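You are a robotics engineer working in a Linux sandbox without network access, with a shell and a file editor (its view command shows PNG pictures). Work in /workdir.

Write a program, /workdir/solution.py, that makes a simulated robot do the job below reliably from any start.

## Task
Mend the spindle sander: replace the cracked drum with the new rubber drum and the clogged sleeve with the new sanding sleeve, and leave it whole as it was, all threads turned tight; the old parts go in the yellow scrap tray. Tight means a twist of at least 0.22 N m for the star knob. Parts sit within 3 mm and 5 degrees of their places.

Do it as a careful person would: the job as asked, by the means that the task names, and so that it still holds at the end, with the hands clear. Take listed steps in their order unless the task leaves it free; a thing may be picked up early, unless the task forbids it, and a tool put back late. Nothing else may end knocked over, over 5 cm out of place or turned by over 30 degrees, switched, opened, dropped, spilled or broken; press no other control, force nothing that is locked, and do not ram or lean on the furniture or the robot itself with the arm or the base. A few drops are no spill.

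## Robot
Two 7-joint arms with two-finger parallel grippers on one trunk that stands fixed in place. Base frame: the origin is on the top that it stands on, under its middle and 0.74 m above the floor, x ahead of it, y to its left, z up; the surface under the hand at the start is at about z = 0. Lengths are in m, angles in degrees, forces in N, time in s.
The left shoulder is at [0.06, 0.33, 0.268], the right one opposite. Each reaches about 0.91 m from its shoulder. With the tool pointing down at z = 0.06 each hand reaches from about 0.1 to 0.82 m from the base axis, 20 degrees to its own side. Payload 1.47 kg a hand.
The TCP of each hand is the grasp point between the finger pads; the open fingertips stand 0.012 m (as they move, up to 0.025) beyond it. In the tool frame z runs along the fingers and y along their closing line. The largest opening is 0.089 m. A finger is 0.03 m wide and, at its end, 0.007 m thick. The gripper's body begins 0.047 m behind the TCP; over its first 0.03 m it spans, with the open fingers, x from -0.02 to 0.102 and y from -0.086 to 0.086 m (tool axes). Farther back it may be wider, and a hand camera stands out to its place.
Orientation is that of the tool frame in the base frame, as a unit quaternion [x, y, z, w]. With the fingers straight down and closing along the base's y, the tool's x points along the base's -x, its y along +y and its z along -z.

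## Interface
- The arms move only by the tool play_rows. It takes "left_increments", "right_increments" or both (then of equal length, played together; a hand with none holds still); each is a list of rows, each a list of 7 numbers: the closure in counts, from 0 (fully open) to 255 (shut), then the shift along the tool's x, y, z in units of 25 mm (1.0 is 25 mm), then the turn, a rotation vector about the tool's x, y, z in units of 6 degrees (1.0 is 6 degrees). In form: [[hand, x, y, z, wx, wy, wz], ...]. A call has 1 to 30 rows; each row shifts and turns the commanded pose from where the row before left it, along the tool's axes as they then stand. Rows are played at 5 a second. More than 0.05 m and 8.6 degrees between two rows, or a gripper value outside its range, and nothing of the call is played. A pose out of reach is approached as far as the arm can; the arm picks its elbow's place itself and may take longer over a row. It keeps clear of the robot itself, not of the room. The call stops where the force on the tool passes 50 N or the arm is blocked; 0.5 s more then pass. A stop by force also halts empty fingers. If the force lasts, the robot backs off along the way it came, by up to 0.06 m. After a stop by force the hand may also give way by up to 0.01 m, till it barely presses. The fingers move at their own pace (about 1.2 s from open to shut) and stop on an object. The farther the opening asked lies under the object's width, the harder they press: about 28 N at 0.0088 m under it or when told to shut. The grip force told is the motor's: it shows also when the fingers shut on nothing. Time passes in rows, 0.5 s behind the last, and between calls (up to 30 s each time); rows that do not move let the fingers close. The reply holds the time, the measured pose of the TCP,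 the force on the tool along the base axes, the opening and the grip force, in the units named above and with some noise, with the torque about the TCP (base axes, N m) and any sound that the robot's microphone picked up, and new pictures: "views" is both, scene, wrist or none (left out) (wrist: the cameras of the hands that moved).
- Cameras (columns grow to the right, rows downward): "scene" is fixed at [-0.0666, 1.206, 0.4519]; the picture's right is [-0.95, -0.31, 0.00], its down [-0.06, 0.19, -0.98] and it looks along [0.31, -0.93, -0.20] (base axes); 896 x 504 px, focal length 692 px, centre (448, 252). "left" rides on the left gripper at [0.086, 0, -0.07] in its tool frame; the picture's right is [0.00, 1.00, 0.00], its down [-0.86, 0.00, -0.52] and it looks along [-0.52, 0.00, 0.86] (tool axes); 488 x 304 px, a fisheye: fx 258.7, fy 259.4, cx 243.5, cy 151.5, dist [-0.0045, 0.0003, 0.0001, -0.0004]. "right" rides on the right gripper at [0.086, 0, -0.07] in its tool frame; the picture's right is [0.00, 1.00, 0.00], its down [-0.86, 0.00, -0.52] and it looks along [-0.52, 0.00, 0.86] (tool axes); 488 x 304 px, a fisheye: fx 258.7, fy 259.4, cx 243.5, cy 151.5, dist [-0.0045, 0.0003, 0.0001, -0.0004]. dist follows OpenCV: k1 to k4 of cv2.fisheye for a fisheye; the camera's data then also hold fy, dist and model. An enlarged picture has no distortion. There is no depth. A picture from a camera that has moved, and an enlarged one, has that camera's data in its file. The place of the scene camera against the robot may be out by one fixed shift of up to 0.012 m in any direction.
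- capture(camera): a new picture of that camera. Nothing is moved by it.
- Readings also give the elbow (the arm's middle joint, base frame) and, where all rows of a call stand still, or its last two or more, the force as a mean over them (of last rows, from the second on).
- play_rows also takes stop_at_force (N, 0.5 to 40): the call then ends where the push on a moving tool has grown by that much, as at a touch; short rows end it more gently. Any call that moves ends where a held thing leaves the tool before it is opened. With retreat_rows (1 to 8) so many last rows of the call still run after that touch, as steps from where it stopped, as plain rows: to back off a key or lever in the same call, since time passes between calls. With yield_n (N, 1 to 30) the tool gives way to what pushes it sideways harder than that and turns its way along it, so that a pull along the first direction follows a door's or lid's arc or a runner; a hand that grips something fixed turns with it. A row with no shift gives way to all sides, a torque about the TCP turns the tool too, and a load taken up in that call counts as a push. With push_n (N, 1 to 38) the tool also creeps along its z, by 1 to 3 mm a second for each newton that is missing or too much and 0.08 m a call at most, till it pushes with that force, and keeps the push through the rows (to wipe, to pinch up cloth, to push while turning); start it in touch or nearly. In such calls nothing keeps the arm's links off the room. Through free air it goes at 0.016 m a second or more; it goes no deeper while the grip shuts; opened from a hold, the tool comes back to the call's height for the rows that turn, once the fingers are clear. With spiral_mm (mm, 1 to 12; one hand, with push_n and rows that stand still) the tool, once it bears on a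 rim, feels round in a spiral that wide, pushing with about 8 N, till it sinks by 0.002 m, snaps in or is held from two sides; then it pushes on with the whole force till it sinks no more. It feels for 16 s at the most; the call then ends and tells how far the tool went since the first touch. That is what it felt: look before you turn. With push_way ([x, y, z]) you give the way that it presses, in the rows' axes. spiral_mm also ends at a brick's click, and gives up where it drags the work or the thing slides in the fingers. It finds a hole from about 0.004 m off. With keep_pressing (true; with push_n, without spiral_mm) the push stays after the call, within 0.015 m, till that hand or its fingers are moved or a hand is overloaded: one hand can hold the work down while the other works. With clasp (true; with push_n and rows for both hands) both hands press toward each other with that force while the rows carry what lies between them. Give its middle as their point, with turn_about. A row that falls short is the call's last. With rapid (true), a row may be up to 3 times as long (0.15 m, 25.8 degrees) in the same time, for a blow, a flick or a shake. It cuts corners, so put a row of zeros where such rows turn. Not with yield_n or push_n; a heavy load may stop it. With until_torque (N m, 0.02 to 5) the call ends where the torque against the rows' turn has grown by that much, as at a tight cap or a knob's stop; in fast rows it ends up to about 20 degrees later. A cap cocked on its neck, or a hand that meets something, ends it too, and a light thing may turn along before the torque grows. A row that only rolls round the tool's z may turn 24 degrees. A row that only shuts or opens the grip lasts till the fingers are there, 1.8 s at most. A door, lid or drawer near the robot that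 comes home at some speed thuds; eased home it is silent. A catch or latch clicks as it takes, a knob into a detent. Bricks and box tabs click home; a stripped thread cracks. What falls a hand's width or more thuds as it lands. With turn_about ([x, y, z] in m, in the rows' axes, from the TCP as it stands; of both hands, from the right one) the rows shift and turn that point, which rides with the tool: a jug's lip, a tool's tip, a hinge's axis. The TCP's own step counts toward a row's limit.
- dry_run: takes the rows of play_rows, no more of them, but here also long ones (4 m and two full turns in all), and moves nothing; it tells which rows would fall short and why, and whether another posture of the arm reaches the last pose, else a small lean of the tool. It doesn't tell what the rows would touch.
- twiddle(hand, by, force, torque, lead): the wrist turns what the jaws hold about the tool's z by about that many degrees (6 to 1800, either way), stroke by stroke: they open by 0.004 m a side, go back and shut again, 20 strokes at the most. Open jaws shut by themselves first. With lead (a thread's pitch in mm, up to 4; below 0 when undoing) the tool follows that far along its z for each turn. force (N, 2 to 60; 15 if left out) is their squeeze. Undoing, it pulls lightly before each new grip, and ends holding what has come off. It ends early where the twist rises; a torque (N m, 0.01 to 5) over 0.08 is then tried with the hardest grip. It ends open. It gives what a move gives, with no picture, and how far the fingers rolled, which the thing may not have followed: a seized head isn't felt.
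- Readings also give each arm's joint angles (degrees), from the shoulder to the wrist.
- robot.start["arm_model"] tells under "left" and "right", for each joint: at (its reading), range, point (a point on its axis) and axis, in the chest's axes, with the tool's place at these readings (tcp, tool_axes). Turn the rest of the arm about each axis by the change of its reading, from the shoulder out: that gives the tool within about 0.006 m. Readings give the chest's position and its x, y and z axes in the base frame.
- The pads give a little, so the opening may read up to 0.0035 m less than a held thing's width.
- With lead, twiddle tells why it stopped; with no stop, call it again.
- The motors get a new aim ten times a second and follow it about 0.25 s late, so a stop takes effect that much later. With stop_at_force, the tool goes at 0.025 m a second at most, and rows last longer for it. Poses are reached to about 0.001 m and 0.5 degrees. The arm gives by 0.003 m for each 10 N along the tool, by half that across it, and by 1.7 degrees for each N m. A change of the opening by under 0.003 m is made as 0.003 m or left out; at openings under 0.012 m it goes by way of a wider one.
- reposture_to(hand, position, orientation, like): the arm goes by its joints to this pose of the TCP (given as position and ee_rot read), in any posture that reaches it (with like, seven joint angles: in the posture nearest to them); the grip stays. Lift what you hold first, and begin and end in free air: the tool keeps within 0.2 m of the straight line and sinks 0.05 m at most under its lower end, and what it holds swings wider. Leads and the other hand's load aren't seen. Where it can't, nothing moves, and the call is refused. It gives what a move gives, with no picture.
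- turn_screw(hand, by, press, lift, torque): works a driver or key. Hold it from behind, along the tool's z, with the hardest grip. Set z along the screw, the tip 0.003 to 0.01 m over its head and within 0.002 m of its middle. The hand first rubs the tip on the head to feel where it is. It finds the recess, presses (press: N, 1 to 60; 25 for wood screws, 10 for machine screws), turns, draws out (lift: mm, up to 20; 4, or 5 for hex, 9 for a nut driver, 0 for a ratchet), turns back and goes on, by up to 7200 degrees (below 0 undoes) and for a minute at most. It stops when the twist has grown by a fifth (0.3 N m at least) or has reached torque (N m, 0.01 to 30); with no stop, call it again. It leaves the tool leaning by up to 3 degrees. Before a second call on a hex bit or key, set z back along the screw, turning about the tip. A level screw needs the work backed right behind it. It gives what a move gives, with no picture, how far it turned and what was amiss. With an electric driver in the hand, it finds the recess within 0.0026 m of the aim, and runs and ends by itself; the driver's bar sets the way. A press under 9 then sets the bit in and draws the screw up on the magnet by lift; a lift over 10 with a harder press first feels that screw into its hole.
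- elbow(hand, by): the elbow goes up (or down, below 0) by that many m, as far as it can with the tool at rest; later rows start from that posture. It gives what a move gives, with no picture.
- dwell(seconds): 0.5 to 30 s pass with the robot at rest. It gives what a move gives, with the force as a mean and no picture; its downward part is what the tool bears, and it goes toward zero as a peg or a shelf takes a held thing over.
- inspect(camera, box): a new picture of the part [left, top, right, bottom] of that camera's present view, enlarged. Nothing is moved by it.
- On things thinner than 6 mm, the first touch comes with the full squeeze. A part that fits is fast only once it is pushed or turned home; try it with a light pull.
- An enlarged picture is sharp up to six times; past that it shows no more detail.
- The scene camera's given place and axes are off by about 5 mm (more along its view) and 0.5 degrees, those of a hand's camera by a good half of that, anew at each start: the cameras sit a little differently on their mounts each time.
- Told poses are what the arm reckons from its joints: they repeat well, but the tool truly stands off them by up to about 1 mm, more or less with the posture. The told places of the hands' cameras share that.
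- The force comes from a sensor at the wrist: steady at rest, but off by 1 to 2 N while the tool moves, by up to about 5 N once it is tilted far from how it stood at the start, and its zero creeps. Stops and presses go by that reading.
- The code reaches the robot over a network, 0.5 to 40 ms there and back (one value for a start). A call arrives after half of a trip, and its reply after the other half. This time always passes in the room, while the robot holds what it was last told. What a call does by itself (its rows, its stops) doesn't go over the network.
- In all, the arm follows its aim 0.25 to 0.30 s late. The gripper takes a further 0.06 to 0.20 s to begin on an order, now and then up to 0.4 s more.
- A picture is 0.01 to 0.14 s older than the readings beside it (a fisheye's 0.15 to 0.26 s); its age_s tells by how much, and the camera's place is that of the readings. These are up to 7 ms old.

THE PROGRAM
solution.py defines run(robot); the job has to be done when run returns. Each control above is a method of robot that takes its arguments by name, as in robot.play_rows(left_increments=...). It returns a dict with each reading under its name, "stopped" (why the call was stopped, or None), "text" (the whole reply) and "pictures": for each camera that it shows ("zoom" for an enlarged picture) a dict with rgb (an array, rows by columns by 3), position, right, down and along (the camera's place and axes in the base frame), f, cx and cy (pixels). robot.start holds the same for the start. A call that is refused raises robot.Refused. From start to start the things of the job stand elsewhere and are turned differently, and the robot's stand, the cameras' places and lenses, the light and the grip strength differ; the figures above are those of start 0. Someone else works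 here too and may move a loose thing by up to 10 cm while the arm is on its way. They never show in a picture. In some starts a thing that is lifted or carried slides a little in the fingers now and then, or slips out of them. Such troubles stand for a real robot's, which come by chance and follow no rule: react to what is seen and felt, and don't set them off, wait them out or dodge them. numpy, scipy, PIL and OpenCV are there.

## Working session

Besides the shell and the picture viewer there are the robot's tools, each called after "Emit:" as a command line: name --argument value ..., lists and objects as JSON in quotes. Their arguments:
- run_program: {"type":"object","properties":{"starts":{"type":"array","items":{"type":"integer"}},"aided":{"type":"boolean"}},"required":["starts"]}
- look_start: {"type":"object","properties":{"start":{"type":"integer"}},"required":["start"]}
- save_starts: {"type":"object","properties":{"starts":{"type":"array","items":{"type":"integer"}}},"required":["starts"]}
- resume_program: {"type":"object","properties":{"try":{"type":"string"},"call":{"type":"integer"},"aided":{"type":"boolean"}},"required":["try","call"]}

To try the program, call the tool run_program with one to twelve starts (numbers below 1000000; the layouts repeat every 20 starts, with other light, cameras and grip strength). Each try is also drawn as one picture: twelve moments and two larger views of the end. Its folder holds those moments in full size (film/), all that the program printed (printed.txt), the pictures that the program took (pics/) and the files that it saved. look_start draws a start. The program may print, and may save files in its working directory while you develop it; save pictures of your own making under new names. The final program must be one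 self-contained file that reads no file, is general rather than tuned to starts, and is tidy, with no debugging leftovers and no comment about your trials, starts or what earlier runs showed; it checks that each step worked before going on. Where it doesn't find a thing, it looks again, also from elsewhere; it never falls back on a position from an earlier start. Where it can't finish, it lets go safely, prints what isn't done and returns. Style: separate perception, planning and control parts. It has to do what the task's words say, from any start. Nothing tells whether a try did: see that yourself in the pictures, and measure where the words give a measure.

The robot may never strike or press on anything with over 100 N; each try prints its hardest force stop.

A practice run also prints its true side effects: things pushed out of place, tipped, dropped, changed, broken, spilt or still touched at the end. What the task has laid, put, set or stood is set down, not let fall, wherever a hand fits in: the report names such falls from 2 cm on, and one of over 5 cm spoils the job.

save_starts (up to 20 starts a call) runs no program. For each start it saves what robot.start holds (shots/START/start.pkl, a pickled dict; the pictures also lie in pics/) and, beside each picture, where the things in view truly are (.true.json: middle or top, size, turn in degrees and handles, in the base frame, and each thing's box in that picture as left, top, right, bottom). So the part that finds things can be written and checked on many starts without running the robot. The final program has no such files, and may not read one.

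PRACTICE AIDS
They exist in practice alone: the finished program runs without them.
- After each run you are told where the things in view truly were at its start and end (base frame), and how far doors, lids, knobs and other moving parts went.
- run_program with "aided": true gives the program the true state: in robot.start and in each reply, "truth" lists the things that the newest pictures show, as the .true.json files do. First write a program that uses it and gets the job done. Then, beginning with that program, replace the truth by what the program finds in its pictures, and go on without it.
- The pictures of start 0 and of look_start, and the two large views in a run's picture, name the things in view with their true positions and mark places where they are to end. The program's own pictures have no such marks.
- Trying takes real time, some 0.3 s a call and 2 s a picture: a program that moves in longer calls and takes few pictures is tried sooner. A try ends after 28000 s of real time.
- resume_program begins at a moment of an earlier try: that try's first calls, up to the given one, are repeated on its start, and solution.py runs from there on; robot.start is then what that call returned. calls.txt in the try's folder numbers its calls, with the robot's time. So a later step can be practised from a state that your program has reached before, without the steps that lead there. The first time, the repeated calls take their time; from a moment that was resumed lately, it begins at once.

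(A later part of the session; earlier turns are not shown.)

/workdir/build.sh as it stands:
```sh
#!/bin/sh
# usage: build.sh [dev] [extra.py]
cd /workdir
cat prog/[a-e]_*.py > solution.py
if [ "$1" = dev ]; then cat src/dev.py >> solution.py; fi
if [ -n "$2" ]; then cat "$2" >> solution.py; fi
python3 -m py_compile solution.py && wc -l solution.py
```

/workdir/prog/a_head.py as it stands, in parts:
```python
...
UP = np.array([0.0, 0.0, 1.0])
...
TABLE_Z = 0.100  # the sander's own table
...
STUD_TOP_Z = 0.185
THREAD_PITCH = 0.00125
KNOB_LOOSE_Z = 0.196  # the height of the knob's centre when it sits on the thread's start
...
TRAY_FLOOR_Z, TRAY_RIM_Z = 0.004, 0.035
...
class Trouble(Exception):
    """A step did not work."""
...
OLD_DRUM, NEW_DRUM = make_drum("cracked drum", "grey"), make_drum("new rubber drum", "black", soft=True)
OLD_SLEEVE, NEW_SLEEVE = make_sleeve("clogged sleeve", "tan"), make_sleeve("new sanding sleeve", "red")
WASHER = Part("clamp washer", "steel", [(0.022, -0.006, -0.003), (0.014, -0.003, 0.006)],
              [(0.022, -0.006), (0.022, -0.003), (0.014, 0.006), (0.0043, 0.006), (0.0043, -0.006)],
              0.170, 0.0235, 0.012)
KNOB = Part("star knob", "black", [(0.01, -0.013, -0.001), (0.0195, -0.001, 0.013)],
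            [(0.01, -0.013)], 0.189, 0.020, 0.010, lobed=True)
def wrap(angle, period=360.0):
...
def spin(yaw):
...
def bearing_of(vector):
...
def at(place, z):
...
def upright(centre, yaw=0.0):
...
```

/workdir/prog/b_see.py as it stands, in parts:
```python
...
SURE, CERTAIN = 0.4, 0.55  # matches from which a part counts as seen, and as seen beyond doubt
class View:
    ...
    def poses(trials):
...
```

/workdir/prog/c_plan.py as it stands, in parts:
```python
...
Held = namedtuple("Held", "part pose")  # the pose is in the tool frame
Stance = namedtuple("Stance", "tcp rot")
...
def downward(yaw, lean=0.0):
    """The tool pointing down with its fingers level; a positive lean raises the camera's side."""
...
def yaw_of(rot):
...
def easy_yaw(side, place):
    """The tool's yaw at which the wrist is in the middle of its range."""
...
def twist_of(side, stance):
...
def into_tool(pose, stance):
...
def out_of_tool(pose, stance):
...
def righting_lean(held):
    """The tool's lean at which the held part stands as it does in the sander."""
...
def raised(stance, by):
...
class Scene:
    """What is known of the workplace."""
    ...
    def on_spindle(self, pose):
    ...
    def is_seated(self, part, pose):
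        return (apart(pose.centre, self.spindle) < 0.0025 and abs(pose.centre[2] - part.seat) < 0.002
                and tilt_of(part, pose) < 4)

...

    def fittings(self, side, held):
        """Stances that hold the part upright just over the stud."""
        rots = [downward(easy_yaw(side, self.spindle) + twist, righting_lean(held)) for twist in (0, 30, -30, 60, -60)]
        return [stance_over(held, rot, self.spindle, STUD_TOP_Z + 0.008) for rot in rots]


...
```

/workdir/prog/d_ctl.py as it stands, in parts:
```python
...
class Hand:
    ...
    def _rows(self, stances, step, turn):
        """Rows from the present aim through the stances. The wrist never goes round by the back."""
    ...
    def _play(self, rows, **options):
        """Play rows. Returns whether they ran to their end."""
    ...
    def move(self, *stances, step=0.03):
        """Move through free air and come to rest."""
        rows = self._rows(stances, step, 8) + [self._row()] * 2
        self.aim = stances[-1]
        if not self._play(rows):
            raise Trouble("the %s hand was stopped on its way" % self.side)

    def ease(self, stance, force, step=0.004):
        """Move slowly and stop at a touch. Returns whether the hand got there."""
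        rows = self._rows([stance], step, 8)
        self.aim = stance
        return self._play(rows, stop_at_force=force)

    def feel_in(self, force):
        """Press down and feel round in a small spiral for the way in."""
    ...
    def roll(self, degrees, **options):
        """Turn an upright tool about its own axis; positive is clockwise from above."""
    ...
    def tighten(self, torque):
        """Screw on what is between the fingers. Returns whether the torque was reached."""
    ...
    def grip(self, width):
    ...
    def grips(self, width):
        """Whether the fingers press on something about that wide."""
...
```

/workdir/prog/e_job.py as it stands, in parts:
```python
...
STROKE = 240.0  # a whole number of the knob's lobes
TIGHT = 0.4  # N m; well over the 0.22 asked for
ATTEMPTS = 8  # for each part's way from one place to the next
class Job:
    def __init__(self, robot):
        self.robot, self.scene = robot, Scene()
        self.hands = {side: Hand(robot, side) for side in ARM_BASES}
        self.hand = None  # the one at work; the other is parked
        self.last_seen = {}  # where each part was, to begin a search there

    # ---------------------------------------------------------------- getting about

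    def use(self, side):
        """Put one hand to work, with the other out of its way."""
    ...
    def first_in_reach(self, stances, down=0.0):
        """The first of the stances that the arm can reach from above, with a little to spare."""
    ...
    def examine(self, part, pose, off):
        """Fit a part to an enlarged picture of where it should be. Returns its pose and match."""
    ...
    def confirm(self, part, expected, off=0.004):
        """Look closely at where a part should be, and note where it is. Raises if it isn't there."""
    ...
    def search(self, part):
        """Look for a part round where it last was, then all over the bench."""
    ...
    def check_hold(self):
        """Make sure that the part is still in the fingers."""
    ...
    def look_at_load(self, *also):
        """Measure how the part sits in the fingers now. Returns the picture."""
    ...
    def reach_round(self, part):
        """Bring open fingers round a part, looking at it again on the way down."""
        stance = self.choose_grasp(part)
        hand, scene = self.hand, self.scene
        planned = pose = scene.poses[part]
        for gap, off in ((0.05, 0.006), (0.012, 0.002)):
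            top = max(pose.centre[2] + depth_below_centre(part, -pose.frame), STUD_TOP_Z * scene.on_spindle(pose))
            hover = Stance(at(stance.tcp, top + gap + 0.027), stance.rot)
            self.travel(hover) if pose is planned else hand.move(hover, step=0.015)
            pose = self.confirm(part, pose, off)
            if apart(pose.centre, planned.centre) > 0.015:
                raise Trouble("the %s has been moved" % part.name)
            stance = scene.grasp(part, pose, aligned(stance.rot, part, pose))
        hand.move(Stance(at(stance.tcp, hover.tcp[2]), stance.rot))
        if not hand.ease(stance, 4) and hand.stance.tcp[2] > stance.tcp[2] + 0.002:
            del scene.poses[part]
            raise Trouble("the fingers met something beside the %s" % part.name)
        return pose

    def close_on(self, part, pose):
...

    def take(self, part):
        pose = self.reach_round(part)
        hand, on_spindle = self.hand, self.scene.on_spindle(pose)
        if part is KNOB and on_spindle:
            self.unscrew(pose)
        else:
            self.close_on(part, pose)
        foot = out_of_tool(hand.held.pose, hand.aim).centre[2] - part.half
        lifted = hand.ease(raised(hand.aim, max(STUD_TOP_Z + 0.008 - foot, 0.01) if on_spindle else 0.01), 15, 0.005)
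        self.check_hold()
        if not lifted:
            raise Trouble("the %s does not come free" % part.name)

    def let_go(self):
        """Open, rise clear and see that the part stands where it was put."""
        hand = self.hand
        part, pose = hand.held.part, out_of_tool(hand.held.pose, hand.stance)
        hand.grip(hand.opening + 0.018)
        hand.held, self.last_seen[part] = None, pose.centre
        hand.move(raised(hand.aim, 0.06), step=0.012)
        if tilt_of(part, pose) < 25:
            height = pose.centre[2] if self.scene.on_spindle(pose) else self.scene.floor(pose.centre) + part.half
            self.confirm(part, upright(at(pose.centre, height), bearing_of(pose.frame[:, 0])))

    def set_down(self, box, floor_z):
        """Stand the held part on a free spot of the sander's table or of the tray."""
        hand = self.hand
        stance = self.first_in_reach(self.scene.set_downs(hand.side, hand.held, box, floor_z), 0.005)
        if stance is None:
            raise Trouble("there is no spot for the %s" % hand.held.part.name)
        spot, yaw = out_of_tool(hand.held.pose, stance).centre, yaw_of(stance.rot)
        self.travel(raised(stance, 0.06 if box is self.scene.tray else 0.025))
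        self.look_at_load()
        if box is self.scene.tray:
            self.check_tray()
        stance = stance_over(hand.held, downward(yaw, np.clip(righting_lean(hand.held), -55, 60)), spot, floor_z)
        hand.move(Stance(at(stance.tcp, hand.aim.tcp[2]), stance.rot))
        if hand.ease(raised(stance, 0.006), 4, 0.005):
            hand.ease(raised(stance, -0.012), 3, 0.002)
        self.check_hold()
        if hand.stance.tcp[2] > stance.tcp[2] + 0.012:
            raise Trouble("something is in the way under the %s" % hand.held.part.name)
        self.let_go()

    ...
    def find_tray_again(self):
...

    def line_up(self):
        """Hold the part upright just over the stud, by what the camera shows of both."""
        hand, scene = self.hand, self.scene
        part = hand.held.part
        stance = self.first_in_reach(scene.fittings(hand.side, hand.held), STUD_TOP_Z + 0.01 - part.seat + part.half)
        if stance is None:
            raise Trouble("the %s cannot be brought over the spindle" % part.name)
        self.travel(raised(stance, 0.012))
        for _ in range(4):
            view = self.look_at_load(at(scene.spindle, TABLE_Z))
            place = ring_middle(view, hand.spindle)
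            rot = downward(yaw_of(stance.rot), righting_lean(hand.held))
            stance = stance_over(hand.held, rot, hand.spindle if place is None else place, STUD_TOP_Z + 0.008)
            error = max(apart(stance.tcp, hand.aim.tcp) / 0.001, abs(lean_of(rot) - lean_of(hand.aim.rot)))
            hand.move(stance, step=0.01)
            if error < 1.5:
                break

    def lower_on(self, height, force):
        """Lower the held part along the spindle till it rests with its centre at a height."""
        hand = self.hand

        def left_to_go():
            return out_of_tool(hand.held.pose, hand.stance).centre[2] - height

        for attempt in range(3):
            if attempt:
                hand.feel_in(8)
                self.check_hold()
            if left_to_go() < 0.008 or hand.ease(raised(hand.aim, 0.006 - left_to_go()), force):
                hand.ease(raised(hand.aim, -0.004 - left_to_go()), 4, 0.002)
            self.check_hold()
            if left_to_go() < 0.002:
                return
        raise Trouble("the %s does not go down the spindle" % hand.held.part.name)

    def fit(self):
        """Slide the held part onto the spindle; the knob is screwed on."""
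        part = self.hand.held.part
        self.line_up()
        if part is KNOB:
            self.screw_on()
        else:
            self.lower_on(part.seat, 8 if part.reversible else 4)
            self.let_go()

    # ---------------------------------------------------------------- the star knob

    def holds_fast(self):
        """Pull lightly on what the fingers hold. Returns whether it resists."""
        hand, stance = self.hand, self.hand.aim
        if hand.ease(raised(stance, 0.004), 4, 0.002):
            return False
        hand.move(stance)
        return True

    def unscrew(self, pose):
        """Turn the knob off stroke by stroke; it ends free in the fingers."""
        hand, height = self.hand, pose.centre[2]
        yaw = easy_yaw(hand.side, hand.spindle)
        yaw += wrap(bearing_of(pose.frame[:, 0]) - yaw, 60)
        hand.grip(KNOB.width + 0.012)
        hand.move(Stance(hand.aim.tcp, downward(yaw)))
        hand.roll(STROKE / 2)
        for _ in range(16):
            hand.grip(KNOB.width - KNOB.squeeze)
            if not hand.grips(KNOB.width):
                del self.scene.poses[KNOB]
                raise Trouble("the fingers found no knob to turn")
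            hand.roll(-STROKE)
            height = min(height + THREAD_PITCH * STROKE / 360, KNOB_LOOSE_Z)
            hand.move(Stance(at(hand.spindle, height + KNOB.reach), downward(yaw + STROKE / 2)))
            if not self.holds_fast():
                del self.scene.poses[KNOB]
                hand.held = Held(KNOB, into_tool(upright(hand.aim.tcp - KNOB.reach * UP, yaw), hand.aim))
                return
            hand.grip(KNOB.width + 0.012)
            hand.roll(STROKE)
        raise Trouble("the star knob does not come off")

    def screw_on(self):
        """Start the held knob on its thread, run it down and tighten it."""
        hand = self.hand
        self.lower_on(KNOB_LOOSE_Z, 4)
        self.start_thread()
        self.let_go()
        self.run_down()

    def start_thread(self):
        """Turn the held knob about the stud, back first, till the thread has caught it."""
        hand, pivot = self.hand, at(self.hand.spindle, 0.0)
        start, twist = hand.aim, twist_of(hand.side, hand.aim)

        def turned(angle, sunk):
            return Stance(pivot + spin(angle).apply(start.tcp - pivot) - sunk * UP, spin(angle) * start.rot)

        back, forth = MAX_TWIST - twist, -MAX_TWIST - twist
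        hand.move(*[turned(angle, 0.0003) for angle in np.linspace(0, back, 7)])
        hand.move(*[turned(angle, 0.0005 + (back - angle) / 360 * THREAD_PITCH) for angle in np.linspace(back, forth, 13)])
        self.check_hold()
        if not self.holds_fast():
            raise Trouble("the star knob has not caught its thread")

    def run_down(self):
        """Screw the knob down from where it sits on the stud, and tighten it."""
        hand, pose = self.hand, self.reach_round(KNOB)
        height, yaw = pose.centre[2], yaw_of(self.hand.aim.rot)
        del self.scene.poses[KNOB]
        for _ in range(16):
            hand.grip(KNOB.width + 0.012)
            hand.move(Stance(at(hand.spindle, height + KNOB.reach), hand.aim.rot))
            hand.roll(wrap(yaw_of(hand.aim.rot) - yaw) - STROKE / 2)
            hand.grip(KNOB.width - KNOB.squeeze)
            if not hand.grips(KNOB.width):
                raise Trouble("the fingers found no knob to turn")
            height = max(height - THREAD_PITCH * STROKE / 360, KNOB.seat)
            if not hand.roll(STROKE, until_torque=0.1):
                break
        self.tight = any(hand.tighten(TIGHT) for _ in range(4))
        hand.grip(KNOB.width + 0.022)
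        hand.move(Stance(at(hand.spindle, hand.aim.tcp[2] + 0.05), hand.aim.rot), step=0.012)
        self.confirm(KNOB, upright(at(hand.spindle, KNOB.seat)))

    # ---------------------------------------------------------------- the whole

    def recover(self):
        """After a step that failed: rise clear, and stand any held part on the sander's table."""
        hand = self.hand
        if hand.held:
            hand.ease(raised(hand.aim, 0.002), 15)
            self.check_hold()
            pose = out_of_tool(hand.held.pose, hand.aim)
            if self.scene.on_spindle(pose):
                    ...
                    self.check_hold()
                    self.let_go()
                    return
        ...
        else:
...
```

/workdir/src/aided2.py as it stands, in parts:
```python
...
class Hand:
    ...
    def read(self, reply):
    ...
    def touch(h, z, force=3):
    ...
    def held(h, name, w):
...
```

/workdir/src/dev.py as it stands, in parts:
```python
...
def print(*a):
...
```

```bash
cd /workdir; python3 - <<'EOF'
import re
def sub(path, old, new, count=1):
    s = open(path).read()
    assert s.count(old) >= 1, (path, old[:60])
    assert count != 1 or s.count(old) == 1, ('many', old[:60])
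    open(path, 'w').write(s.replace(old, new))

sub('prog/d_ctl.py', '''        """Move through free air and come to rest."""
        rows''', '''        """Move through free air, from where the tool is measured to be, and come to rest."""
        self.aim = self.stance
        rows''')
sub('prog/d_ctl.py', '''    def ease(self, stance, force, step=0.004):
        """Move slowly and stop at a touch. Returns whether the hand got there."""
        rows = self._rows([stance], step, 8)
        self.aim = stance
        return self._play(rows, stop_at_force=force)
''', '''    def ease(self, *stances, force, step=0.004):
        """Move slowly and stop at a touch. Returns whether the hand got there."""
        rows = self._rows(stances, step, 8)
        self.aim = stances[-1]
        return self._play(rows, stop_at_force=force)
''')
s = open('prog/e_job.py').read()
a = s.index('    # ---------------------------------------------------------------- the star knob')
s = s[:a] + '''    # ---------------------------------------------------------------- the star knob

    def holds_fast(self):
        """Pull lightly on what the fingers hold. Returns whether it resists."""
        return not self.hand.ease(raised(self.hand.aim, 0.004), force=4, step=0.002)

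    def regrip_knob(self, height, twist):
        """Open, wind the wrist to the start of a stroke and take the knob again."""
        hand = self.hand
        hand.grip(KNOB.width + 0.012)
        hand.roll(twist_of(hand.side, hand.aim) - twist)
        hand.move(Stance(at(hand.spindle, height + KNOB.reach), downward(easy_yaw(hand.side, hand.spindle) + twist)))
        hand.grip(KNOB.width - KNOB.squeeze)
        if not hand.grips(KNOB.width):
            raise Trouble("the fingers found no knob to turn")

    def lobe_twist(self, pose):
        """The least twist of the wrist at which the pads meet two pairs of the knob's lobes."""
        return wrap(bearing_of(pose.frame[:, 0]) - easy_yaw(self.hand.side, self.hand.spindle), 60)

    def unscrew(self, pose):
        """Turn the knob off stroke by stroke; it ends free in the fingers."""
        hand, height = self.hand, pose.centre[2]
        self.tight = False
        del self.scene.poses[KNOB]
        for _ in range(16):
            self.regrip_knob(height, self.lobe_twist(pose) - STROKE / 2)
            hand.roll(-STROKE)
            hand.ease(raised(hand.aim, STROKE_LEAD), force=15)
            height = min(height + STROKE_LEAD, KNOB_LOOSE_Z)
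            if not self.holds_fast():
                hand.held = Held(KNOB, into_tool(upright(hand.aim.tcp - KNOB.reach * UP, yaw_of(hand.aim.rot)), hand.aim))
                return
        raise Trouble("the star knob does not come off")

    def start_thread(self):
        """Turn the held knob about the stud and make sure that the thread has caught it."""
        hand, start = self.hand, self.hand.aim
        pivot, angles = at(hand.spindle, 0.0), np.linspace(0, -STROKE / 2 - twist_of(hand.side, start), 16)
        hand.ease(*[Stance(pivot + spin(angle).apply(start.tcp - pivot) + (angle / 360 * THREAD_PITCH - 0.0003) * UP,
                           spin(angle) * start.rot) for angle in angles], force=15)
        self.check_hold()
        if not self.holds_fast():
            raise Trouble("the star knob has not caught its thread")

    def run_down(self):
        """Screw the knob down from where it sits on the stud, and tighten it."""
        hand, pose = self.hand, self.reach_round(KNOB)
        height = pose.centre[2]
        del self.scene.poses[KNOB]
        for _ in range(16):
            self.regrip_knob(height, self.lobe_twist(pose) + STROKE / 2)
            height = max(height - STROKE_LEAD, KNOB.seat)
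            if not hand.roll(STROKE, until_torque=0.1):
                self.tight = any(hand.tighten(TIGHT) for _ in range(4))
                break
        hand.grip(KNOB.width + 0.022)
        hand.move(Stance(at(hand.spindle, hand.aim.tcp[2] + 0.05), hand.aim.rot), step=0.012)
        self.confirm(KNOB, upright(at(hand.spindle, KNOB.seat)))

    def screw_on(self):
        self.line_up(STROKE / 2)
        self.lower_on(KNOB_LOOSE_Z, 4)
        self.start_thread()
        self.let_go()
        self.run_down()

    # ---------------------------------------------------------------- the whole

    def back_out(self):
        """Rise clear after a step that failed, and stand any held part on the sander's table."""
        hand = self.hand
        if not hand.held:
            hand.grip(max(hand.asked, hand.opening + 0.01))
            hand.ease(raised(hand.aim, 0.05), force=15, step=0.005)
        elif self.lift():
            self.set_down(self.scene.table, TABLE_Z)
        else:
            self.let_go()

    def recover(self):
        """Get the hand empty and clear. As a last resort, its load is lowered where it is."""
        for _ in range(3):
            try:
                return self.back_out()
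            except self.setbacks as trouble:
                print("Backing out:", trouble)
        hand = self.hand
        if hand.held:
            hand.ease(Stance(at(hand.aim.tcp, 0.02), hand.aim.rot), force=4)
            hand.held = None
        self.back_out()

    def persist(self, attempt):
        """Repeat an attempt till it finds its work done."""
        for _ in range(ATTEMPTS):
            try:
                if attempt():
                    return
            except self.setbacks as trouble:
                print("Trying again:", trouble)
                self.recover()
        raise Trouble("%d attempts were not enough" % ATTEMPTS)

    def bring(self, part, is_there, put, sides=("left", "right")):
        """Take a part and put it, till it is seen to be there.

        A part that has fallen over, or that the wrong hand had to fetch, is first stood on the table.
        """
        def attempt():
            if part not in self.scene.poses:
                self.search(part)
            if is_there(self.scene.poses[part]):
                return True
            self.take(part)
            if abs(righting_lean(self.hand.held)) > 25 or self.hand.side not in sides:
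                self.set_down(self.scene.table, TABLE_Z)
            else:
                put()
            return False

        self.persist(attempt)

    def lay_aside(self, part):
        scene = self.scene
        self.bring(part, lambda pose: not scene.on_spindle(pose), lambda: self.set_down(scene.table, TABLE_Z))

    def scrap(self, part):
        scene = self.scene
        self.bring(part, scene.in_tray, lambda: self.set_down(scene.tray, TRAY_FLOOR_Z), ["right"])

    def mount(self, part):
        self.bring(part, lambda pose: self.scene.is_seated(part, pose), self.slide_on)

    def fasten(self):
        self.bring(KNOB, lambda pose: self.tight and self.scene.is_seated(KNOB, pose), self.screw_on)

    def review_scrap(self):
        """Look into the tray once more, and put back an old part that isn't there."""
        self.use("right")
        self.find_tray_again()
        for part in (OLD_SLEEVE, OLD_DRUM):
            pose = self.scene.poses[part]
            if self.examine(part, pose, 0.003)[1] < SURE:
                del self.scene.poses[part]
            self.scrap(part)

    def steps(self):
        return [("find the sander, the tray and the new parts", self.survey),
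                ("take off the star knob", lambda: self.lay_aside(KNOB)),
                ("take off the clamp washer", lambda: self.lay_aside(WASHER)),
                ("put the clogged sleeve in the tray", lambda: self.scrap(OLD_SLEEVE)),
                ("put the cracked drum in the tray", lambda: self.scrap(OLD_DRUM)),
                ("fit the new rubber drum", lambda: self.mount(NEW_DRUM)),
                ("fit the new sanding sleeve", lambda: self.mount(NEW_SLEEVE)),
                ("refit the clamp washer", lambda: self.mount(WASHER)),
                ("screw the star knob on tight", self.fasten),
                ("see that both old parts are in the tray", self.review_scrap)]


def run(robot):
    job = Job(robot)
    steps = job.steps()
    try:
        while steps:
            steps[0][1]()
            print("Done:", steps.pop(0)[0])
    except job.setbacks as trouble:
        print("Giving up:", trouble)
        print("Not done:", "; ".join(name for name, _ in steps))
'''
s = s.replace('''TIGHT = 0.4''', '''STROKE_LEAD = THREAD_PITCH * STROKE / 360
TIGHT = 0.4''')
s = s.replace('''        self.robot, self.scene = robot, Scene()
''', '''        self.scene = Scene()
        self.setbacks = (Trouble, robot.Refused)
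''')
s = s.replace('''        self.last_seen = {}  # where each part was, to begin a search there
''', '''        self.last_seen = {}  # where each part was, to begin a search there
        self.tight = True
''')
s = s.replace('hand.ease(stance, 4)', 'hand.ease(stance, force=4)')
old = s[s.index('    def take(self, part):'):s.index('    def let_go(self):')]
s = s.replace(old, '''    def lift(self):
        """Raise the held part off its support, or right off the spindle. Returns whether it came free."""
        hand = self.hand
        pose = out_of_tool(hand.held.pose, hand.aim)
        to_top = STUD_TOP_Z + 0.008 + hand.held.part.half - pose.centre[2] if self.scene.on_spindle(pose) else 0.0
        came_free = hand.ease(raised(hand.aim, max(to_top, 0.01)), force=15, step=0.005)
        self.check_hold()
        return came_free

    def take(self, part):
        pose = self.reach_round(part)
        if part is KNOB and self.scene.on_spindle(pose):
            self.unscrew(pose)
        else:
            self.close_on(part, pose)
        if not self.lift():
            raise Trouble("the %s does not come free" % part.name)

''')
s = s.replace('''        if hand.ease(raised(stance, 0.006), 4, 0.005):
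            hand.ease(raised(stance, -0.012), 3, 0.002)''', '''        if hand.ease(raised(stance, 0.006), force=4, step=0.005):
            hand.ease(raised(stance, -0.012), force=3, step=0.002)''')
s = s.replace('def line_up(self):', 'def line_up(self, twist):').replace('scene.fittings(hand.side, hand.held)', 'scene.fittings(hand.side, hand.held, twist)')
s = s.replace('''        stance = self.first_in_reach(scene.fittings(hand.side, hand.held, twist), STUD_TOP_Z + 0.01 - part.seat + part.half)
''', '''        way_down = STUD_TOP_Z + 0.01 - part.seat + part.half
        stance = self.first_in_reach(scene.fittings(hand.side, hand.held, twist), way_down)
''')
old = s[s.index('        for attempt in range(3):\n            if attempt:'):s.index('    # ---------------------------------------------------------------- the star knob')]
s = s.replace(old, '''        for attempt in range(3):
            if attempt:
                hand.feel_in(8)
                self.check_hold()
            if left_to_go() < 0.008 or hand.ease(raised(hand.aim, 0.006 - left_to_go()), force=force):
                hand.ease(raised(hand.aim, -0.004 - left_to_go()), force=4, step=0.002)
            self.check_hold()
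            if left_to_go() > 0.002:
                self.look_at_load()
            if left_to_go() < 0.002:
                return
        raise Trouble("the %s does not go down the spindle" % hand.held.part.name)

    def slide_on(self):
        part = self.hand.held.part
        self.line_up(0.0)
        self.lower_on(part.seat, 8 if part.reversible else 4)
        self.let_go()

''')
open('prog/e_job.py', 'w').write(s)
sub('prog/c_plan.py', '''    def fittings(self, side, held):
        """Stances that hold the part upright just over the stud."""
        rots = [downward(easy_yaw(side, self.spindle) + twist, righting_lean(held)) for twist in (0, 30, -30, 60, -60)]
''', '''    def fittings(self, side, held, twist):
        """Stances that hold the part upright just over the stud, nearest to a twist of the wrist first."""
        twists = sorted(range(-120, 121, 30), key=lambda other: abs(other - twist))
        rots = [downward(easy_yaw(side, self.spindle) + other, righting_lean(held)) for other in twists]
''')
sub('prog/c_plan.py', 'abs(pose.centre[2] - part.seat) < 0.002\n', 'abs(pose.centre[2] - part.seat) < 0.0028\n')
EOF
cat > lg.sh <<'EOF'
#!/bin/sh
# compact log: lg.sh run [from to]
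sed -n "${2:-1},${3:-100000}p" /workdir/runs/$1/log.txt | sed -e 's/play_ro//; s/stopped in row/STOP/; s/(\(left\|right\) hand): the force on the tool changed.*//; s/{.stop_at_force.: \([0-9]*\)}/f\1/; s/J\[[^]]*\]//; s/, /,/g; s/  */ /g' | cut -c1-200
EOF
chmod +x lg.sh; ./build.sh dev
```

```text
1489 solution.py
```

Emit:
run_program --starts '[21,22,23,25,29,32,34,37,38,46,47,50]' --aided true

```text
start 21: the program ran to its end; ended at 528 s after 336 calls; force stops 0; side effects: none; picture: runs/015_start21/film.png
truly, at the start (base frame, m): new rubber drum middle [0.197, 0.162, 0.03], turned 147.0 degrees; new sanding sleeve middle [0.341, 0.257, 0.03], turned -122.0 degrees; clamp washer middle [0.265, -0.07, 0.17], turned -90.0 degrees; star knob middle [0.265, -0.07, 0.189], turned -90.0 degrees; clogged sleeve middle [0.265, -0.07, 0.134], turned -90.0 degrees; yellow scrap tray top [0.27, -0.325, 0.004], turned -90.0 degrees; spindle sander middle [0.27, -0.07, 0.093], turned -90.0 degrees; leaflet middle [0.596, -0.217, 0.133], turned -91.0 degrees; yellow scrap tray middle [0.27, -0.325, 0.018], turned -90.0 degrees
truly, at the end (base frame, m): new rubber drum middle [0.265, -0.07, 0.134], turned 90.0 degrees; new sanding sleeve middle [0.265, -0.07, 0.134], turned -169.0 degrees; clamp washer middle [0.265, -0.069, 0.17], turned -92.0 degrees; star knob middle [0.265, -0.07, 0.189], turned 141.0 degrees; cracked drum middle [0.302, -0.367, 0.034], turned -151.0 degrees; clogged sleeve middle [0.302, -0.297, 0.034], turned -134.0 degrees; yellow scrap tray top [0.271, -0.325, 0.004], turned -90.0 degrees; yellow scrap tray middle [0.271, -0.325, 0.018], turned -90.0 degrees; spindle sander middle [0.27, -0.07, 0.093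], turned -90.0 degrees; leaflet middle [0.596, -0.217, 0.133], turned -91.0 degrees
Done: find the sander, the tray and the new parts
Done: take off the star knob
Done: take off the clamp washer
Done: put the clogged sleeve in the tray
Done: put the cracked drum in the tray
Done: fit the new rubber drum
Done: fit the new sanding sleeve
Done: refit the clamp washer
Done: screw the star knob on tight
Done: see that both old parts are in the tray

start 22: the program ran to its end; ended at 695 s after 440 calls; force stops 0; side effects: none; picture: runs/015_start22/film.png
truly, at the start (base frame, m): new rubber drum middle [0.42, 0.014, 0.03], turned 163.0 degrees; new sanding sleeve middle [0.184, 0.211, 0.03], turned -57.0 degrees; clamp washer middle [0.265, -0.07, 0.17], turned -90.0 degrees; star knob middle [0.265, -0.07, 0.189], turned -90.0 degrees; clogged sleeve middle [0.265, -0.07, 0.134], turned -90.0 degrees; yellow scrap tray top [0.27, -0.325, 0.004], turned -90.0 degrees; spindle sander middle [0.27, -0.07, 0.093], turned -90.0 degrees
truly, at the end (base frame, m): new rubber drum middle [0.265, -0.07, 0.134], turned 108.0 degrees; new sanding sleeve middle [0.265, -0.07, 0.134], turned -78.0 degrees; clamp washer middle [0.265, -0.07, 0.17], turned -93.0 degrees; star knob middle [0.265, -0.07, 0.189], turned 143.0 degrees; cracked drum middle [0.307, -0.297, 0.034], turned -130.0 degrees; clogged sleeve middle [0.303, -0.367, 0.034], turned -150.0 degrees; yellow scrap tray top [0.27, -0.325, 0.004], turned -90.0 degrees
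Done: find the sander, the tray and the new parts
Done: take off the star knob
Done: take off the clamp washer
Done: put the clogged sleeve in the tray
Trying again: the cracked drum is not where it was expected
Done: put the cracked drum in the tray
Done: fit the new rubber drum
Done: fit the new sanding sleeve
Done: refit the clamp washer
Done: screw the star knob on tight
Trying again: no hand can get at the cracked drum
Trying again: no hand can get at the cracked drum
Trying again: no hand can get at the cracked drum
Trying again: no hand can get at the cracked drum
Trying again: no hand can get at the cracked drum
Trying again: no hand can get at the cracked drum
Trying again: no hand can get at the cracked drum
Trying again: no hand can get at the cracked drum
Giving up: 8 attempts were not enough
Not done: see that both old parts are in the tray

start 23: the program ran to its end; ended at 548 s after 341 calls; force stops 0; side effects: none; picture: runs/015_start23/film.png
truly, at the start (base frame, m): new rubber drum middle [0.374, 0.276, 0.03], turned 75.0 degrees; new sanding sleeve middle [0.191, 0.287, 0.03], turned -52.0 degrees; clamp washer middle [0.215, 0.08, 0.17], turned -90.0 degrees; star knob middle [0.215, 0.08, 0.189], turned -90.0 degrees; clogged sleeve middle [0.215, 0.08, 0.134], turned -90.0 degrees; yellow scrap tray top [0.22, -0.175, 0.004], turned -90.0 degrees; spindle sander middle [0.22, 0.08, 0.093], turned -90.0 degrees; leaflet middle [0.461, -0.233, 0.133], turned -99.0 degrees; oil can middle [0.58, 0.521, 0.093], turned -70.0 degrees
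truly, at the end (base frame, m): new rubber drum middle [0.215, 0.08, 0.134], turned 25.0 degrees; new sanding sleeve middle [0.215, 0.08, 0.134], turned -139.0 degrees; clamp washer middle [0.215, 0.079, 0.17], turned -89.0 degrees; star knob middle [0.215, 0.08, 0.189], turned 95.0 degrees; cracked drum middle [0.185, -0.149, 0.034], turned -164.0 degrees; clogged sleeve middle [0.251, -0.173, 0.034], turned -150.0 degrees; yellow scrap tray top [0.22, -0.175, 0.004], turned -90.0 degrees; yellow scrap tray middle [0.22, -0.175, 0.018], turned -90.0 degrees; leaflet middle [0.461, -0.233, 0.133], turned -99.0 degrees; spindle sander middle [0.22, 0.08, 0.093], turned -90.0 degrees
Done: find the sander, the tray and the new parts
Done: take off the star knob
Done: take off the clamp washer
Done: put the clogged sleeve in the tray
Done: put the cracked drum in the tray
Done: fit the new rubber drum
Done: fit the new sanding sleeve
Done: refit the clamp washer
Done: screw the star knob on tight
Done: see that both old parts are in the tray

start 25: the program ran to its end; ended at 673 s after 463 calls; force stops 0; side effects: none; picture: runs/015_start25/film.png
truly, at the start (base frame, m): new rubber drum middle [0.292, 0.209, 0.03], turned -128.0 degrees; new sanding sleeve middle [0.182, 0.276, 0.03], turned 88.0 degrees; clamp washer middle [0.265, 0.03, 0.17], turned -90.0 degrees; star knob middle [0.265, 0.03, 0.189], turned -90.0 degrees; clogged sleeve middle [0.265, 0.03, 0.134], turned -90.0 degrees; yellow scrap tray top [0.27, -0.225, 0.004], turned -90.0 degrees; leaflet middle [0.545, -0.123, 0.133], turned -101.0 degrees; spindle sander middle [0.27, 0.03, 0.093], turned -90.0 degrees
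truly, at the end (base frame, m): new rubber drum middle [0.265, 0.03, 0.134], turned 96.0 degrees; new sanding sleeve middle [0.265, 0.03, 0.134], turned -1.0 degrees; clamp washer middle [0.265, 0.029, 0.17], turned -78.0 degrees; star knob middle [0.265, 0.03, 0.189], turned 92.0 degrees; cracked drum middle [0.238, -0.271, 0.034], turned -142.0 degrees; clogged sleeve middle [0.287, -0.223, 0.034], turned -125.0 degrees; yellow scrap tray top [0.27, -0.225, 0.004], turned -90.0 degrees; yellow scrap tray middle [0.27, -0.225, 0.018], turned -90.0 degrees; spindle sander middle [0.27, 0.03, 0.093], turned -90.0 degrees; leaflet middle [0.545, -0.123, 0.133], turned -101.0 degrees
Done: find the sander, the tray and the new parts
Done: take off the star knob
Done: take off the clamp washer
Done: put the clogged sleeve in the tray
Done: put the cracked drum in the tray
Done: fit the new rubber drum
Done: fit the new sanding sleeve
Trying again: the right hand was stopped on its way
Backing out: the clamp washer has left the fingers
Done: refit the clamp washer
Done: screw the star knob on tight
Done: see that both old parts are in the tray

start 29: the program ran to its end; ended at 565 s after 357 calls; force stops 0; side effects: none; picture: runs/015_start29/film.png
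truly, at the start (base frame, m): new rubber drum middle [0.082, 0.139, 0.03], turned 166.0 degrees; new sanding sleeve middle [0.262, 0.287, 0.03], turned 128.0 degrees; clamp washer middle [0.265, 0.08, 0.17], turned -90.0 degrees; star knob middle [0.265, 0.08, 0.189], turned -90.0 degrees; clogged sleeve middle [0.265, 0.08, 0.134], turned -90.0 degrees; yellow scrap tray top [0.27, -0.175, 0.004], turned -90.0 degrees; spindle sander middle [0.27, 0.08, 0.093], turned -90.0 degrees; leaflet middle [0.522, -0.083, 0.133], turned -99.0 degrees; yellow scrap tray middle [0.27, -0.175, 0.018], turned -90.0 degrees
truly, at the end (base frame, m): new rubber drum middle [0.265, 0.08, 0.134], turned -53.0 degrees; new sanding sleeve middle [0.265, 0.08, 0.134], turned 28.0 degrees; clamp washer middle [0.265, 0.079, 0.17], turned -83.0 degrees; star knob middle [0.265, 0.08, 0.189], turned 95.0 degrees; cracked drum middle [0.272, -0.223, 0.034], turned -127.0 degrees; clogged sleeve middle [0.273, -0.151, 0.034], turned -143.0 degrees; yellow scrap tray top [0.27, -0.175, 0.004], turned -90.0 degrees; yellow scrap tray middle [0.27, -0.175, 0.018], turned -90.0 degrees; leaflet middle [0.522, -0.083, 0.133], turned -99.0 degrees; spindle sander middle [0.27, 0.08, 0.093], turned -90.0 degrees
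Done: find the sander, the tray and the new parts
Trying again: the star knob is not where it was expected
Done: take off the star knob
Done: take off the clamp washer
Done: put the clogged sleeve in the tray
Done: put the cracked drum in the tray
Done: fit the new rubber drum
Done: fit the new sanding sleeve
Done: refit the clamp washer
Done: screw the star knob on tight
Done: see that both old parts are in the tray

start 32: the program ran to its end; ended at 448 s after 339 calls; force stops 0; side effects: none; picture: runs/015_start32/film.png
truly, at the start (base frame, m): new rubber drum middle [0.166, 0.243, 0.03], turned -37.0 degrees; new sanding sleeve middle [0.276, 0.211, 0.03], turned -132.0 degrees; clamp washer middle [0.265, 0.03, 0.17], turned -90.0 degrees; star knob middle [0.265, 0.03, 0.189], turned -90.0 degrees; clogged sleeve middle [0.265, 0.03, 0.134], turned -90.0 degrees; yellow scrap tray top [0.27, -0.225, 0.004], turned -90.0 degrees; leaflet middle [0.568, -0.195, 0.133], turned -93.0 degrees; spindle sander middle [0.27, 0.03, 0.093], turned -90.0 degrees
truly, at the end (base frame, m): new rubber drum middle [0.166, 0.243, 0.03], turned -37.0 degrees; new sanding sleeve middle [0.276, 0.211, 0.03], turned -132.0 degrees; clamp washer middle [0.238, 0.113, 0.106], turned -82.0 degrees; star knob middle [0.33, 0.116, 0.113], turned -1.0 degrees; cracked drum middle [0.254, -0.277, 0.034], turned -135.0 degrees; clogged sleeve middle [0.302, -0.227, 0.034], turned -128.0 degrees; yellow scrap tray top [0.271, -0.225, 0.004], turned -90.0 degrees
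Done: find the sander, the tray and the new parts
Done: take off the star knob
Done: take off the clamp washer
Done: put the clogged sleeve in the tray
Done: put the cracked drum in the tray
Trying again: no hand can get at the new rubber drum
Trying again: no hand can get at the new rubber drum
Trying again: no hand can get at the new rubber drum
Trying again: no hand can get at the new rubber drum
Trying again: no hand can get at the new rubber drum
Trying again: no hand can get at the new rubber drum
Trying again: no hand can get at the new rubber drum
Trying again: no hand can get at the new rubber drum
Giving up: 8 attempts were not enough
Not done: fit the new rubber drum; fit the new sanding sleeve; refit the clamp washer; screw the star knob on tight; see that both old parts are in the tray

start 34: the program ran to its end; ended at 621 s after 417 calls; force stops 0; side effects: none; picture: runs/015_start34/film.png
truly, at the start (base frame, m): new rubber drum middle [0.199, 0.302, 0.03], turned 83.0 degrees; new sanding sleeve middle [0.3, 0.279, 0.03], turned -62.0 degrees; clamp washer middle [0.165, 0.08, 0.17], turned -90.0 degrees; star knob middle [0.165, 0.08, 0.189], turned -90.0 degrees; clogged sleeve middle [0.165, 0.08, 0.134], turned -90.0 degrees; yellow scrap tray top [0.17, -0.175, 0.004], turned -90.0 degrees; leaflet middle [0.449, -0.121, 0.133], turned -82.0 degrees; oil can middle [0.53, 0.52, 0.093], turned -70.0 degrees
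truly, at the end (base frame, m): new rubber drum middle [0.165, 0.08, 0.134], turned -39.0 degrees; new sanding sleeve middle [0.166, 0.081, 0.134], turned -135.0 degrees; clamp washer middle [0.165, 0.08, 0.17], turned -90.0 degrees; star knob middle [0.165, 0.08, 0.189], turned 100.0 degrees; cracked drum middle [0.202, -0.222, 0.034], turned -128.0 degrees; clogged sleeve middle [0.198, -0.126, 0.034], turned -170.0 degrees; yellow scrap tray top [0.17, -0.175, 0.004], turned -90.0 degrees; yellow scrap tray middle [0.17, -0.175, 0.018], turned -90.0 degrees; leaflet middle [0.449, -0.121, 0.133], turned -82.0 degrees; spindle sander middle [0.17, 0.08, 0.093], turned -90.0 degrees
Done: find the sander, the tray and the new parts
Done: take off the star knob
Done: take off the clamp washer
Done: put the clogged sleeve in the tray
Done: put the cracked drum in the tray
Done: fit the new rubber drum
Done: fit the new sanding sleeve
Trying again: the clamp washer is not where it was expected
Trying again: the clamp washer is not where it was expected
Trying again: the clamp washer is not where it was expected
Done: refit the clamp washer
Done: screw the star knob on tight
Done: see that both old parts are in the tray

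start 37: the program ran to its end; ended at 455 s after 363 calls; force stops 0; side effects: none; picture: runs/015_start37/film.png
truly, at the start (base frame, m): new rubber drum middle [0.166, 0.236, 0.03], turned 98.0 degrees; new sanding sleeve middle [0.304, 0.265, 0.03], turned -27.0 degrees; clamp washer middle [0.215, 0.03, 0.17], turned -90.0 degrees; star knob middle [0.215, 0.03, 0.189], turned -90.0 degrees; clogged sleeve middle [0.215, 0.03, 0.134], turned -90.0 degrees; yellow scrap tray top [0.22, -0.225, 0.004], turned -90.0 degrees; leaflet middle [0.453, -0.298, 0.133], turned -89.0 degrees; spindle sander middle [0.22, 0.03, 0.093], turned -90.0 degrees
truly, at the end (base frame, m): new rubber drum middle [0.166, 0.236, 0.03], turned 98.0 degrees; new sanding sleeve middle [0.304, 0.265, 0.03], turned -27.0 degrees; clamp washer middle [0.152, 0.075, 0.106], turned -49.0 degrees; star knob middle [0.273, 0.123, 0.113], turned 5.0 degrees; cracked drum middle [0.199, -0.173, 0.034], turned 159.0 degrees; clogged sleeve middle [0.249, -0.223, 0.034], turned -157.0 degrees; yellow scrap tray top [0.22, -0.225, 0.004], turned -90.0 degrees
Done: find the sander, the tray and the new parts
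Done: take off the star knob
Done: take off the clamp washer
Done: put the clogged sleeve in the tray
Done: put the cracked drum in the tray
Trying again: no hand can get at the new rubber drum
Trying again: no hand can get at the new rubber drum
Trying again: no hand can get at the new rubber drum
Trying again: no hand can get at the new rubber drum
Trying again: no hand can get at the new rubber drum
Trying again: no hand can get at the new rubber drum
Trying again: no hand can get at the new rubber drum
Trying again: no hand can get at the new rubber drum
Giving up: 8 attempts were not enough
Not done: fit the new rubber drum; fit the new sanding sleeve; refit the clamp washer; screw the star knob on tight; see that both old parts are in the tray

start 38: the program ran to its end; ended at 571 s after 369 calls; force stops 0; side effects: none; picture: runs/015_start38/film.png
truly, at the start (base frame, m): new rubber drum middle [0.107, 0.194, 0.03], turned -139.0 degrees; new sanding sleeve middle [0.261, 0.093, 0.03], turned 64.0 degrees; clamp washer middle [0.265, -0.07, 0.17], turned -90.0 degrees; star knob middle [0.265, -0.07, 0.189], turned -90.0 degrees; clogged sleeve middle [0.265, -0.07, 0.134], turned -90.0 degrees; yellow scrap tray top [0.27, -0.325, 0.004], turned -90.0 degrees; leaflet middle [0.589, -0.337, 0.133], turned -91.0 degrees; spindle sander middle [0.27, -0.07, 0.093], turned -90.0 degrees; yellow scrap tray middle [0.27, -0.325, 0.018], turned -90.0 degrees
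truly, at the end (base frame, m): new rubber drum middle [0.265, -0.07, 0.134], turned -129.0 degrees; new sanding sleeve middle [0.266, -0.071, 0.134], turned -69.0 degrees; clamp washer middle [0.265, -0.07, 0.17], turned -92.0 degrees; star knob middle [0.265, -0.07, 0.189], turned 143.0 degrees; cracked drum middle [0.307, -0.3, 0.034], turned -131.0 degrees; clogged sleeve middle [0.304, -0.372, 0.034], turned -152.0 degrees; yellow scrap tray top [0.27, -0.325, 0.004], turned -90.0 degrees; yellow scrap tray middle [0.27, -0.325, 0.018], turned -90.0 degrees; spindle sander middle [0.27, -0.07, 0.093], turned -90.0 degrees; leaflet middle [0.589, -0.337, 0.133], turned -91.0 degrees
Done: find the sander, the tray and the new parts
Done: take off the star knob
Trying again: the clamp washer is not where it was expected
Trying again: the clamp washer is not where it was expected
Done: take off the clamp washer
Done: put the clogged sleeve in the tray
Done: put the cracked drum in the tray
Done: fit the new rubber drum
Done: fit the new sanding sleeve
Done: refit the clamp washer
Done: screw the star knob on tight
Done: see that both old parts are in the tray

start 46: the program ran to its end; ended at 558 s after 368 calls; force stops 0; side effects: none; picture: runs/015_start46/film.png
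truly, at the start (base frame, m): new rubber drum middle [0.159, 0.204, 0.03], turned -138.0 degrees; new sanding sleeve middle [0.257, 0.128, 0.03], turned 165.0 degrees; clamp washer middle [0.265, -0.07, 0.17], turned -90.0 degrees; star knob middle [0.265, -0.07, 0.189], turned -90.0 degrees; clogged sleeve middle [0.265, -0.07, 0.134], turned -90.0 degrees; yellow scrap tray top [0.27, -0.325, 0.004], turned -90.0 degrees; spindle sander middle [0.27, -0.07, 0.093], turned -90.0 degrees; leaflet middle [0.575, -0.244, 0.133], turned -85.0 degrees; yellow scrap tray middle [0.27, -0.325, 0.018], turned -90.0 degrees
truly, at the end (base frame, m): new rubber drum middle [0.265, -0.07, 0.134], turned 152.0 degrees; new sanding sleeve middle [0.265, -0.07, 0.134], turned 42.0 degrees; clamp washer middle [0.266, -0.07, 0.17], turned -92.0 degrees; star knob middle [0.265, -0.07, 0.189], turned 142.0 degrees; cracked drum middle [0.302, -0.296, 0.034], turned -134.0 degrees; clogged sleeve middle [0.3, -0.367, 0.034], turned -150.0 degrees; yellow scrap tray top [0.27, -0.325, 0.004], turned -90.0 degrees; yellow scrap tray middle [0.27, -0.325, 0.018], turned -90.0 degrees; spindle sander middle [0.27, -0.07, 0.093], turned -90.0 degrees; leaflet middle [0.575, -0.244, 0.133], turned -85.0 degrees
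Done: find the sander, the tray and the new parts
Done: take off the star knob
Done: take off the clamp washer
Done: put the clogged sleeve in the tray
Done: put the cracked drum in the tray
Trying again: the new rubber drum is not where it was expected
Done: fit the new rubber drum
Done: fit the new sanding sleeve
Done: refit the clamp washer
Done: screw the star knob on tight
Done: see that both old parts are in the tray

start 47: the program ran to its end; ended at 444 s after 292 calls; force stops 0; side effects: none; picture: runs/015_start47/film.png
truly, at the start (base frame, m): new rubber drum middle [0.257, 0.127, 0.03], turned -147.0 degrees; new sanding sleeve middle [0.328, 0.238, 0.03], turned -1.0 degrees; clamp washer middle [0.265, -0.07, 0.17], turned -90.0 degrees; star knob middle [0.265, -0.07, 0.189], turned -90.0 degrees; clogged sleeve middle [0.265, -0.07, 0.134], turned -90.0 degrees; yellow scrap tray top [0.27, -0.325, 0.004], turned -90.0 degrees; leaflet middle [0.531, -0.176, 0.133], turned -98.0 degrees; spindle sander middle [0.27, -0.07, 0.093], turned -90.0 degrees
truly, at the end (base frame, m): new rubber drum middle [0.257, 0.127, 0.03], turned -147.0 degrees; new sanding sleeve middle [0.328, 0.238, 0.03], turned -1.0 degrees; clamp washer middle [0.206, 0.014, 0.106], turned -77.0 degrees; star knob middle [0.329, 0.016, 0.113], turned 52.0 degrees; cracked drum middle [0.254, -0.375, 0.034], turned -155.0 degrees; clogged sleeve middle [0.304, -0.326, 0.034], turned -136.0 degrees; yellow scrap tray top [0.27, -0.325, 0.004], turned -90.0 degrees
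Done: find the sander, the tray and the new parts
Done: take off the star knob
Done: take off the clamp washer
Done: put the clogged sleeve in the tray
Trying again: the cracked drum is not where it was expected
Trying again: the cracked drum is not where it was expected
Trying again: no hand can get at the cracked drum
Trying again: no hand can get at the cracked drum
Trying again: no hand can get at the cracked drum
Trying again: no hand can get at the cracked drum
Trying again: no hand can get at the cracked drum
Trying again: no hand can get at the cracked drum
Giving up: 8 attempts were not enough
Not done: put the cracked drum in the tray; fit the new rubber drum; fit the new sanding sleeve; refit the clamp washer; screw the star knob on tight; see that both old parts are in the tray

start 50: the program ran to its end; ended at 489 s after 408 calls; force stops 0; side effects: none; picture: runs/015_start50/film.png
truly, at the start (base frame, m): new rubber drum middle [0.363, 0.388, 0.03], turned -111.0 degrees; new sanding sleeve middle [0.275, 0.362, 0.03], turned -60.0 degrees; clamp washer middle [0.215, 0.13, 0.17], turned -90.0 degrees; star knob middle [0.215, 0.13, 0.189], turned -90.0 degrees; clogged sleeve middle [0.215, 0.13, 0.134], turned -90.0 degrees; yellow scrap tray top [0.22, -0.125, 0.004], turned -90.0 degrees; spindle sander middle [0.22, 0.13, 0.093], turned -90.0 degrees; leaflet middle [0.505, -0.103, 0.133], turned -91.0 degrees
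truly, at the end (base frame, m): new rubber drum middle [0.215, 0.13, 0.134], turned -176.0 degrees; new sanding sleeve middle [0.215, 0.129, 0.134], turned -125.0 degrees; clamp washer middle [0.215, 0.13, 0.17], turned -90.0 degrees; star knob middle [0.215, 0.13, 0.196], turned 78.0 degrees; cracked drum middle [0.181, -0.099, 0.034], turned -160.0 degrees; clogged sleeve middle [0.247, -0.146, 0.034], turned -117.0 degrees; yellow scrap tray top [0.22, -0.125, 0.004], turned -90.0 degrees; spindle sander middle [0.22, 0.13, 0.093], turned -90.0 degrees; yellow scrap tray middle [0.22, -0.125, 0.018], turned -90.0 degrees; leaflet middle [0.505, -0.103, 0.133], turned -91.0 degrees
Done: find the sander, the tray and the new parts
Done: take off the star knob
Done: take off the clamp washer
Done: put the clogged sleeve in the tray
Done: put the cracked drum in the tray
Done: fit the new rubber drum
Done: fit the new sanding sleeve
Trying again: the clamp washer is not where it was expected
Trying again: the clamp washer is not where it was expected
Done: refit the clamp washer
Trying again: the star knob has not caught its thread
Backing out: the right hand was stopped on its way
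Trying again: the right hand was stopped on its way
Trying again: the right hand was stopped on its way
Trying again: the right hand was stopped on its way
Trying again: the right hand was stopped on its way
Trying again: the right hand was stopped on its way
Trying again: the right hand was stopped on its way
Trying again: the right hand was stopped on its way
Giving up: 8 attempts were not enough
Not done: screw the star knob on tight; see that both old parts are in the tray
```

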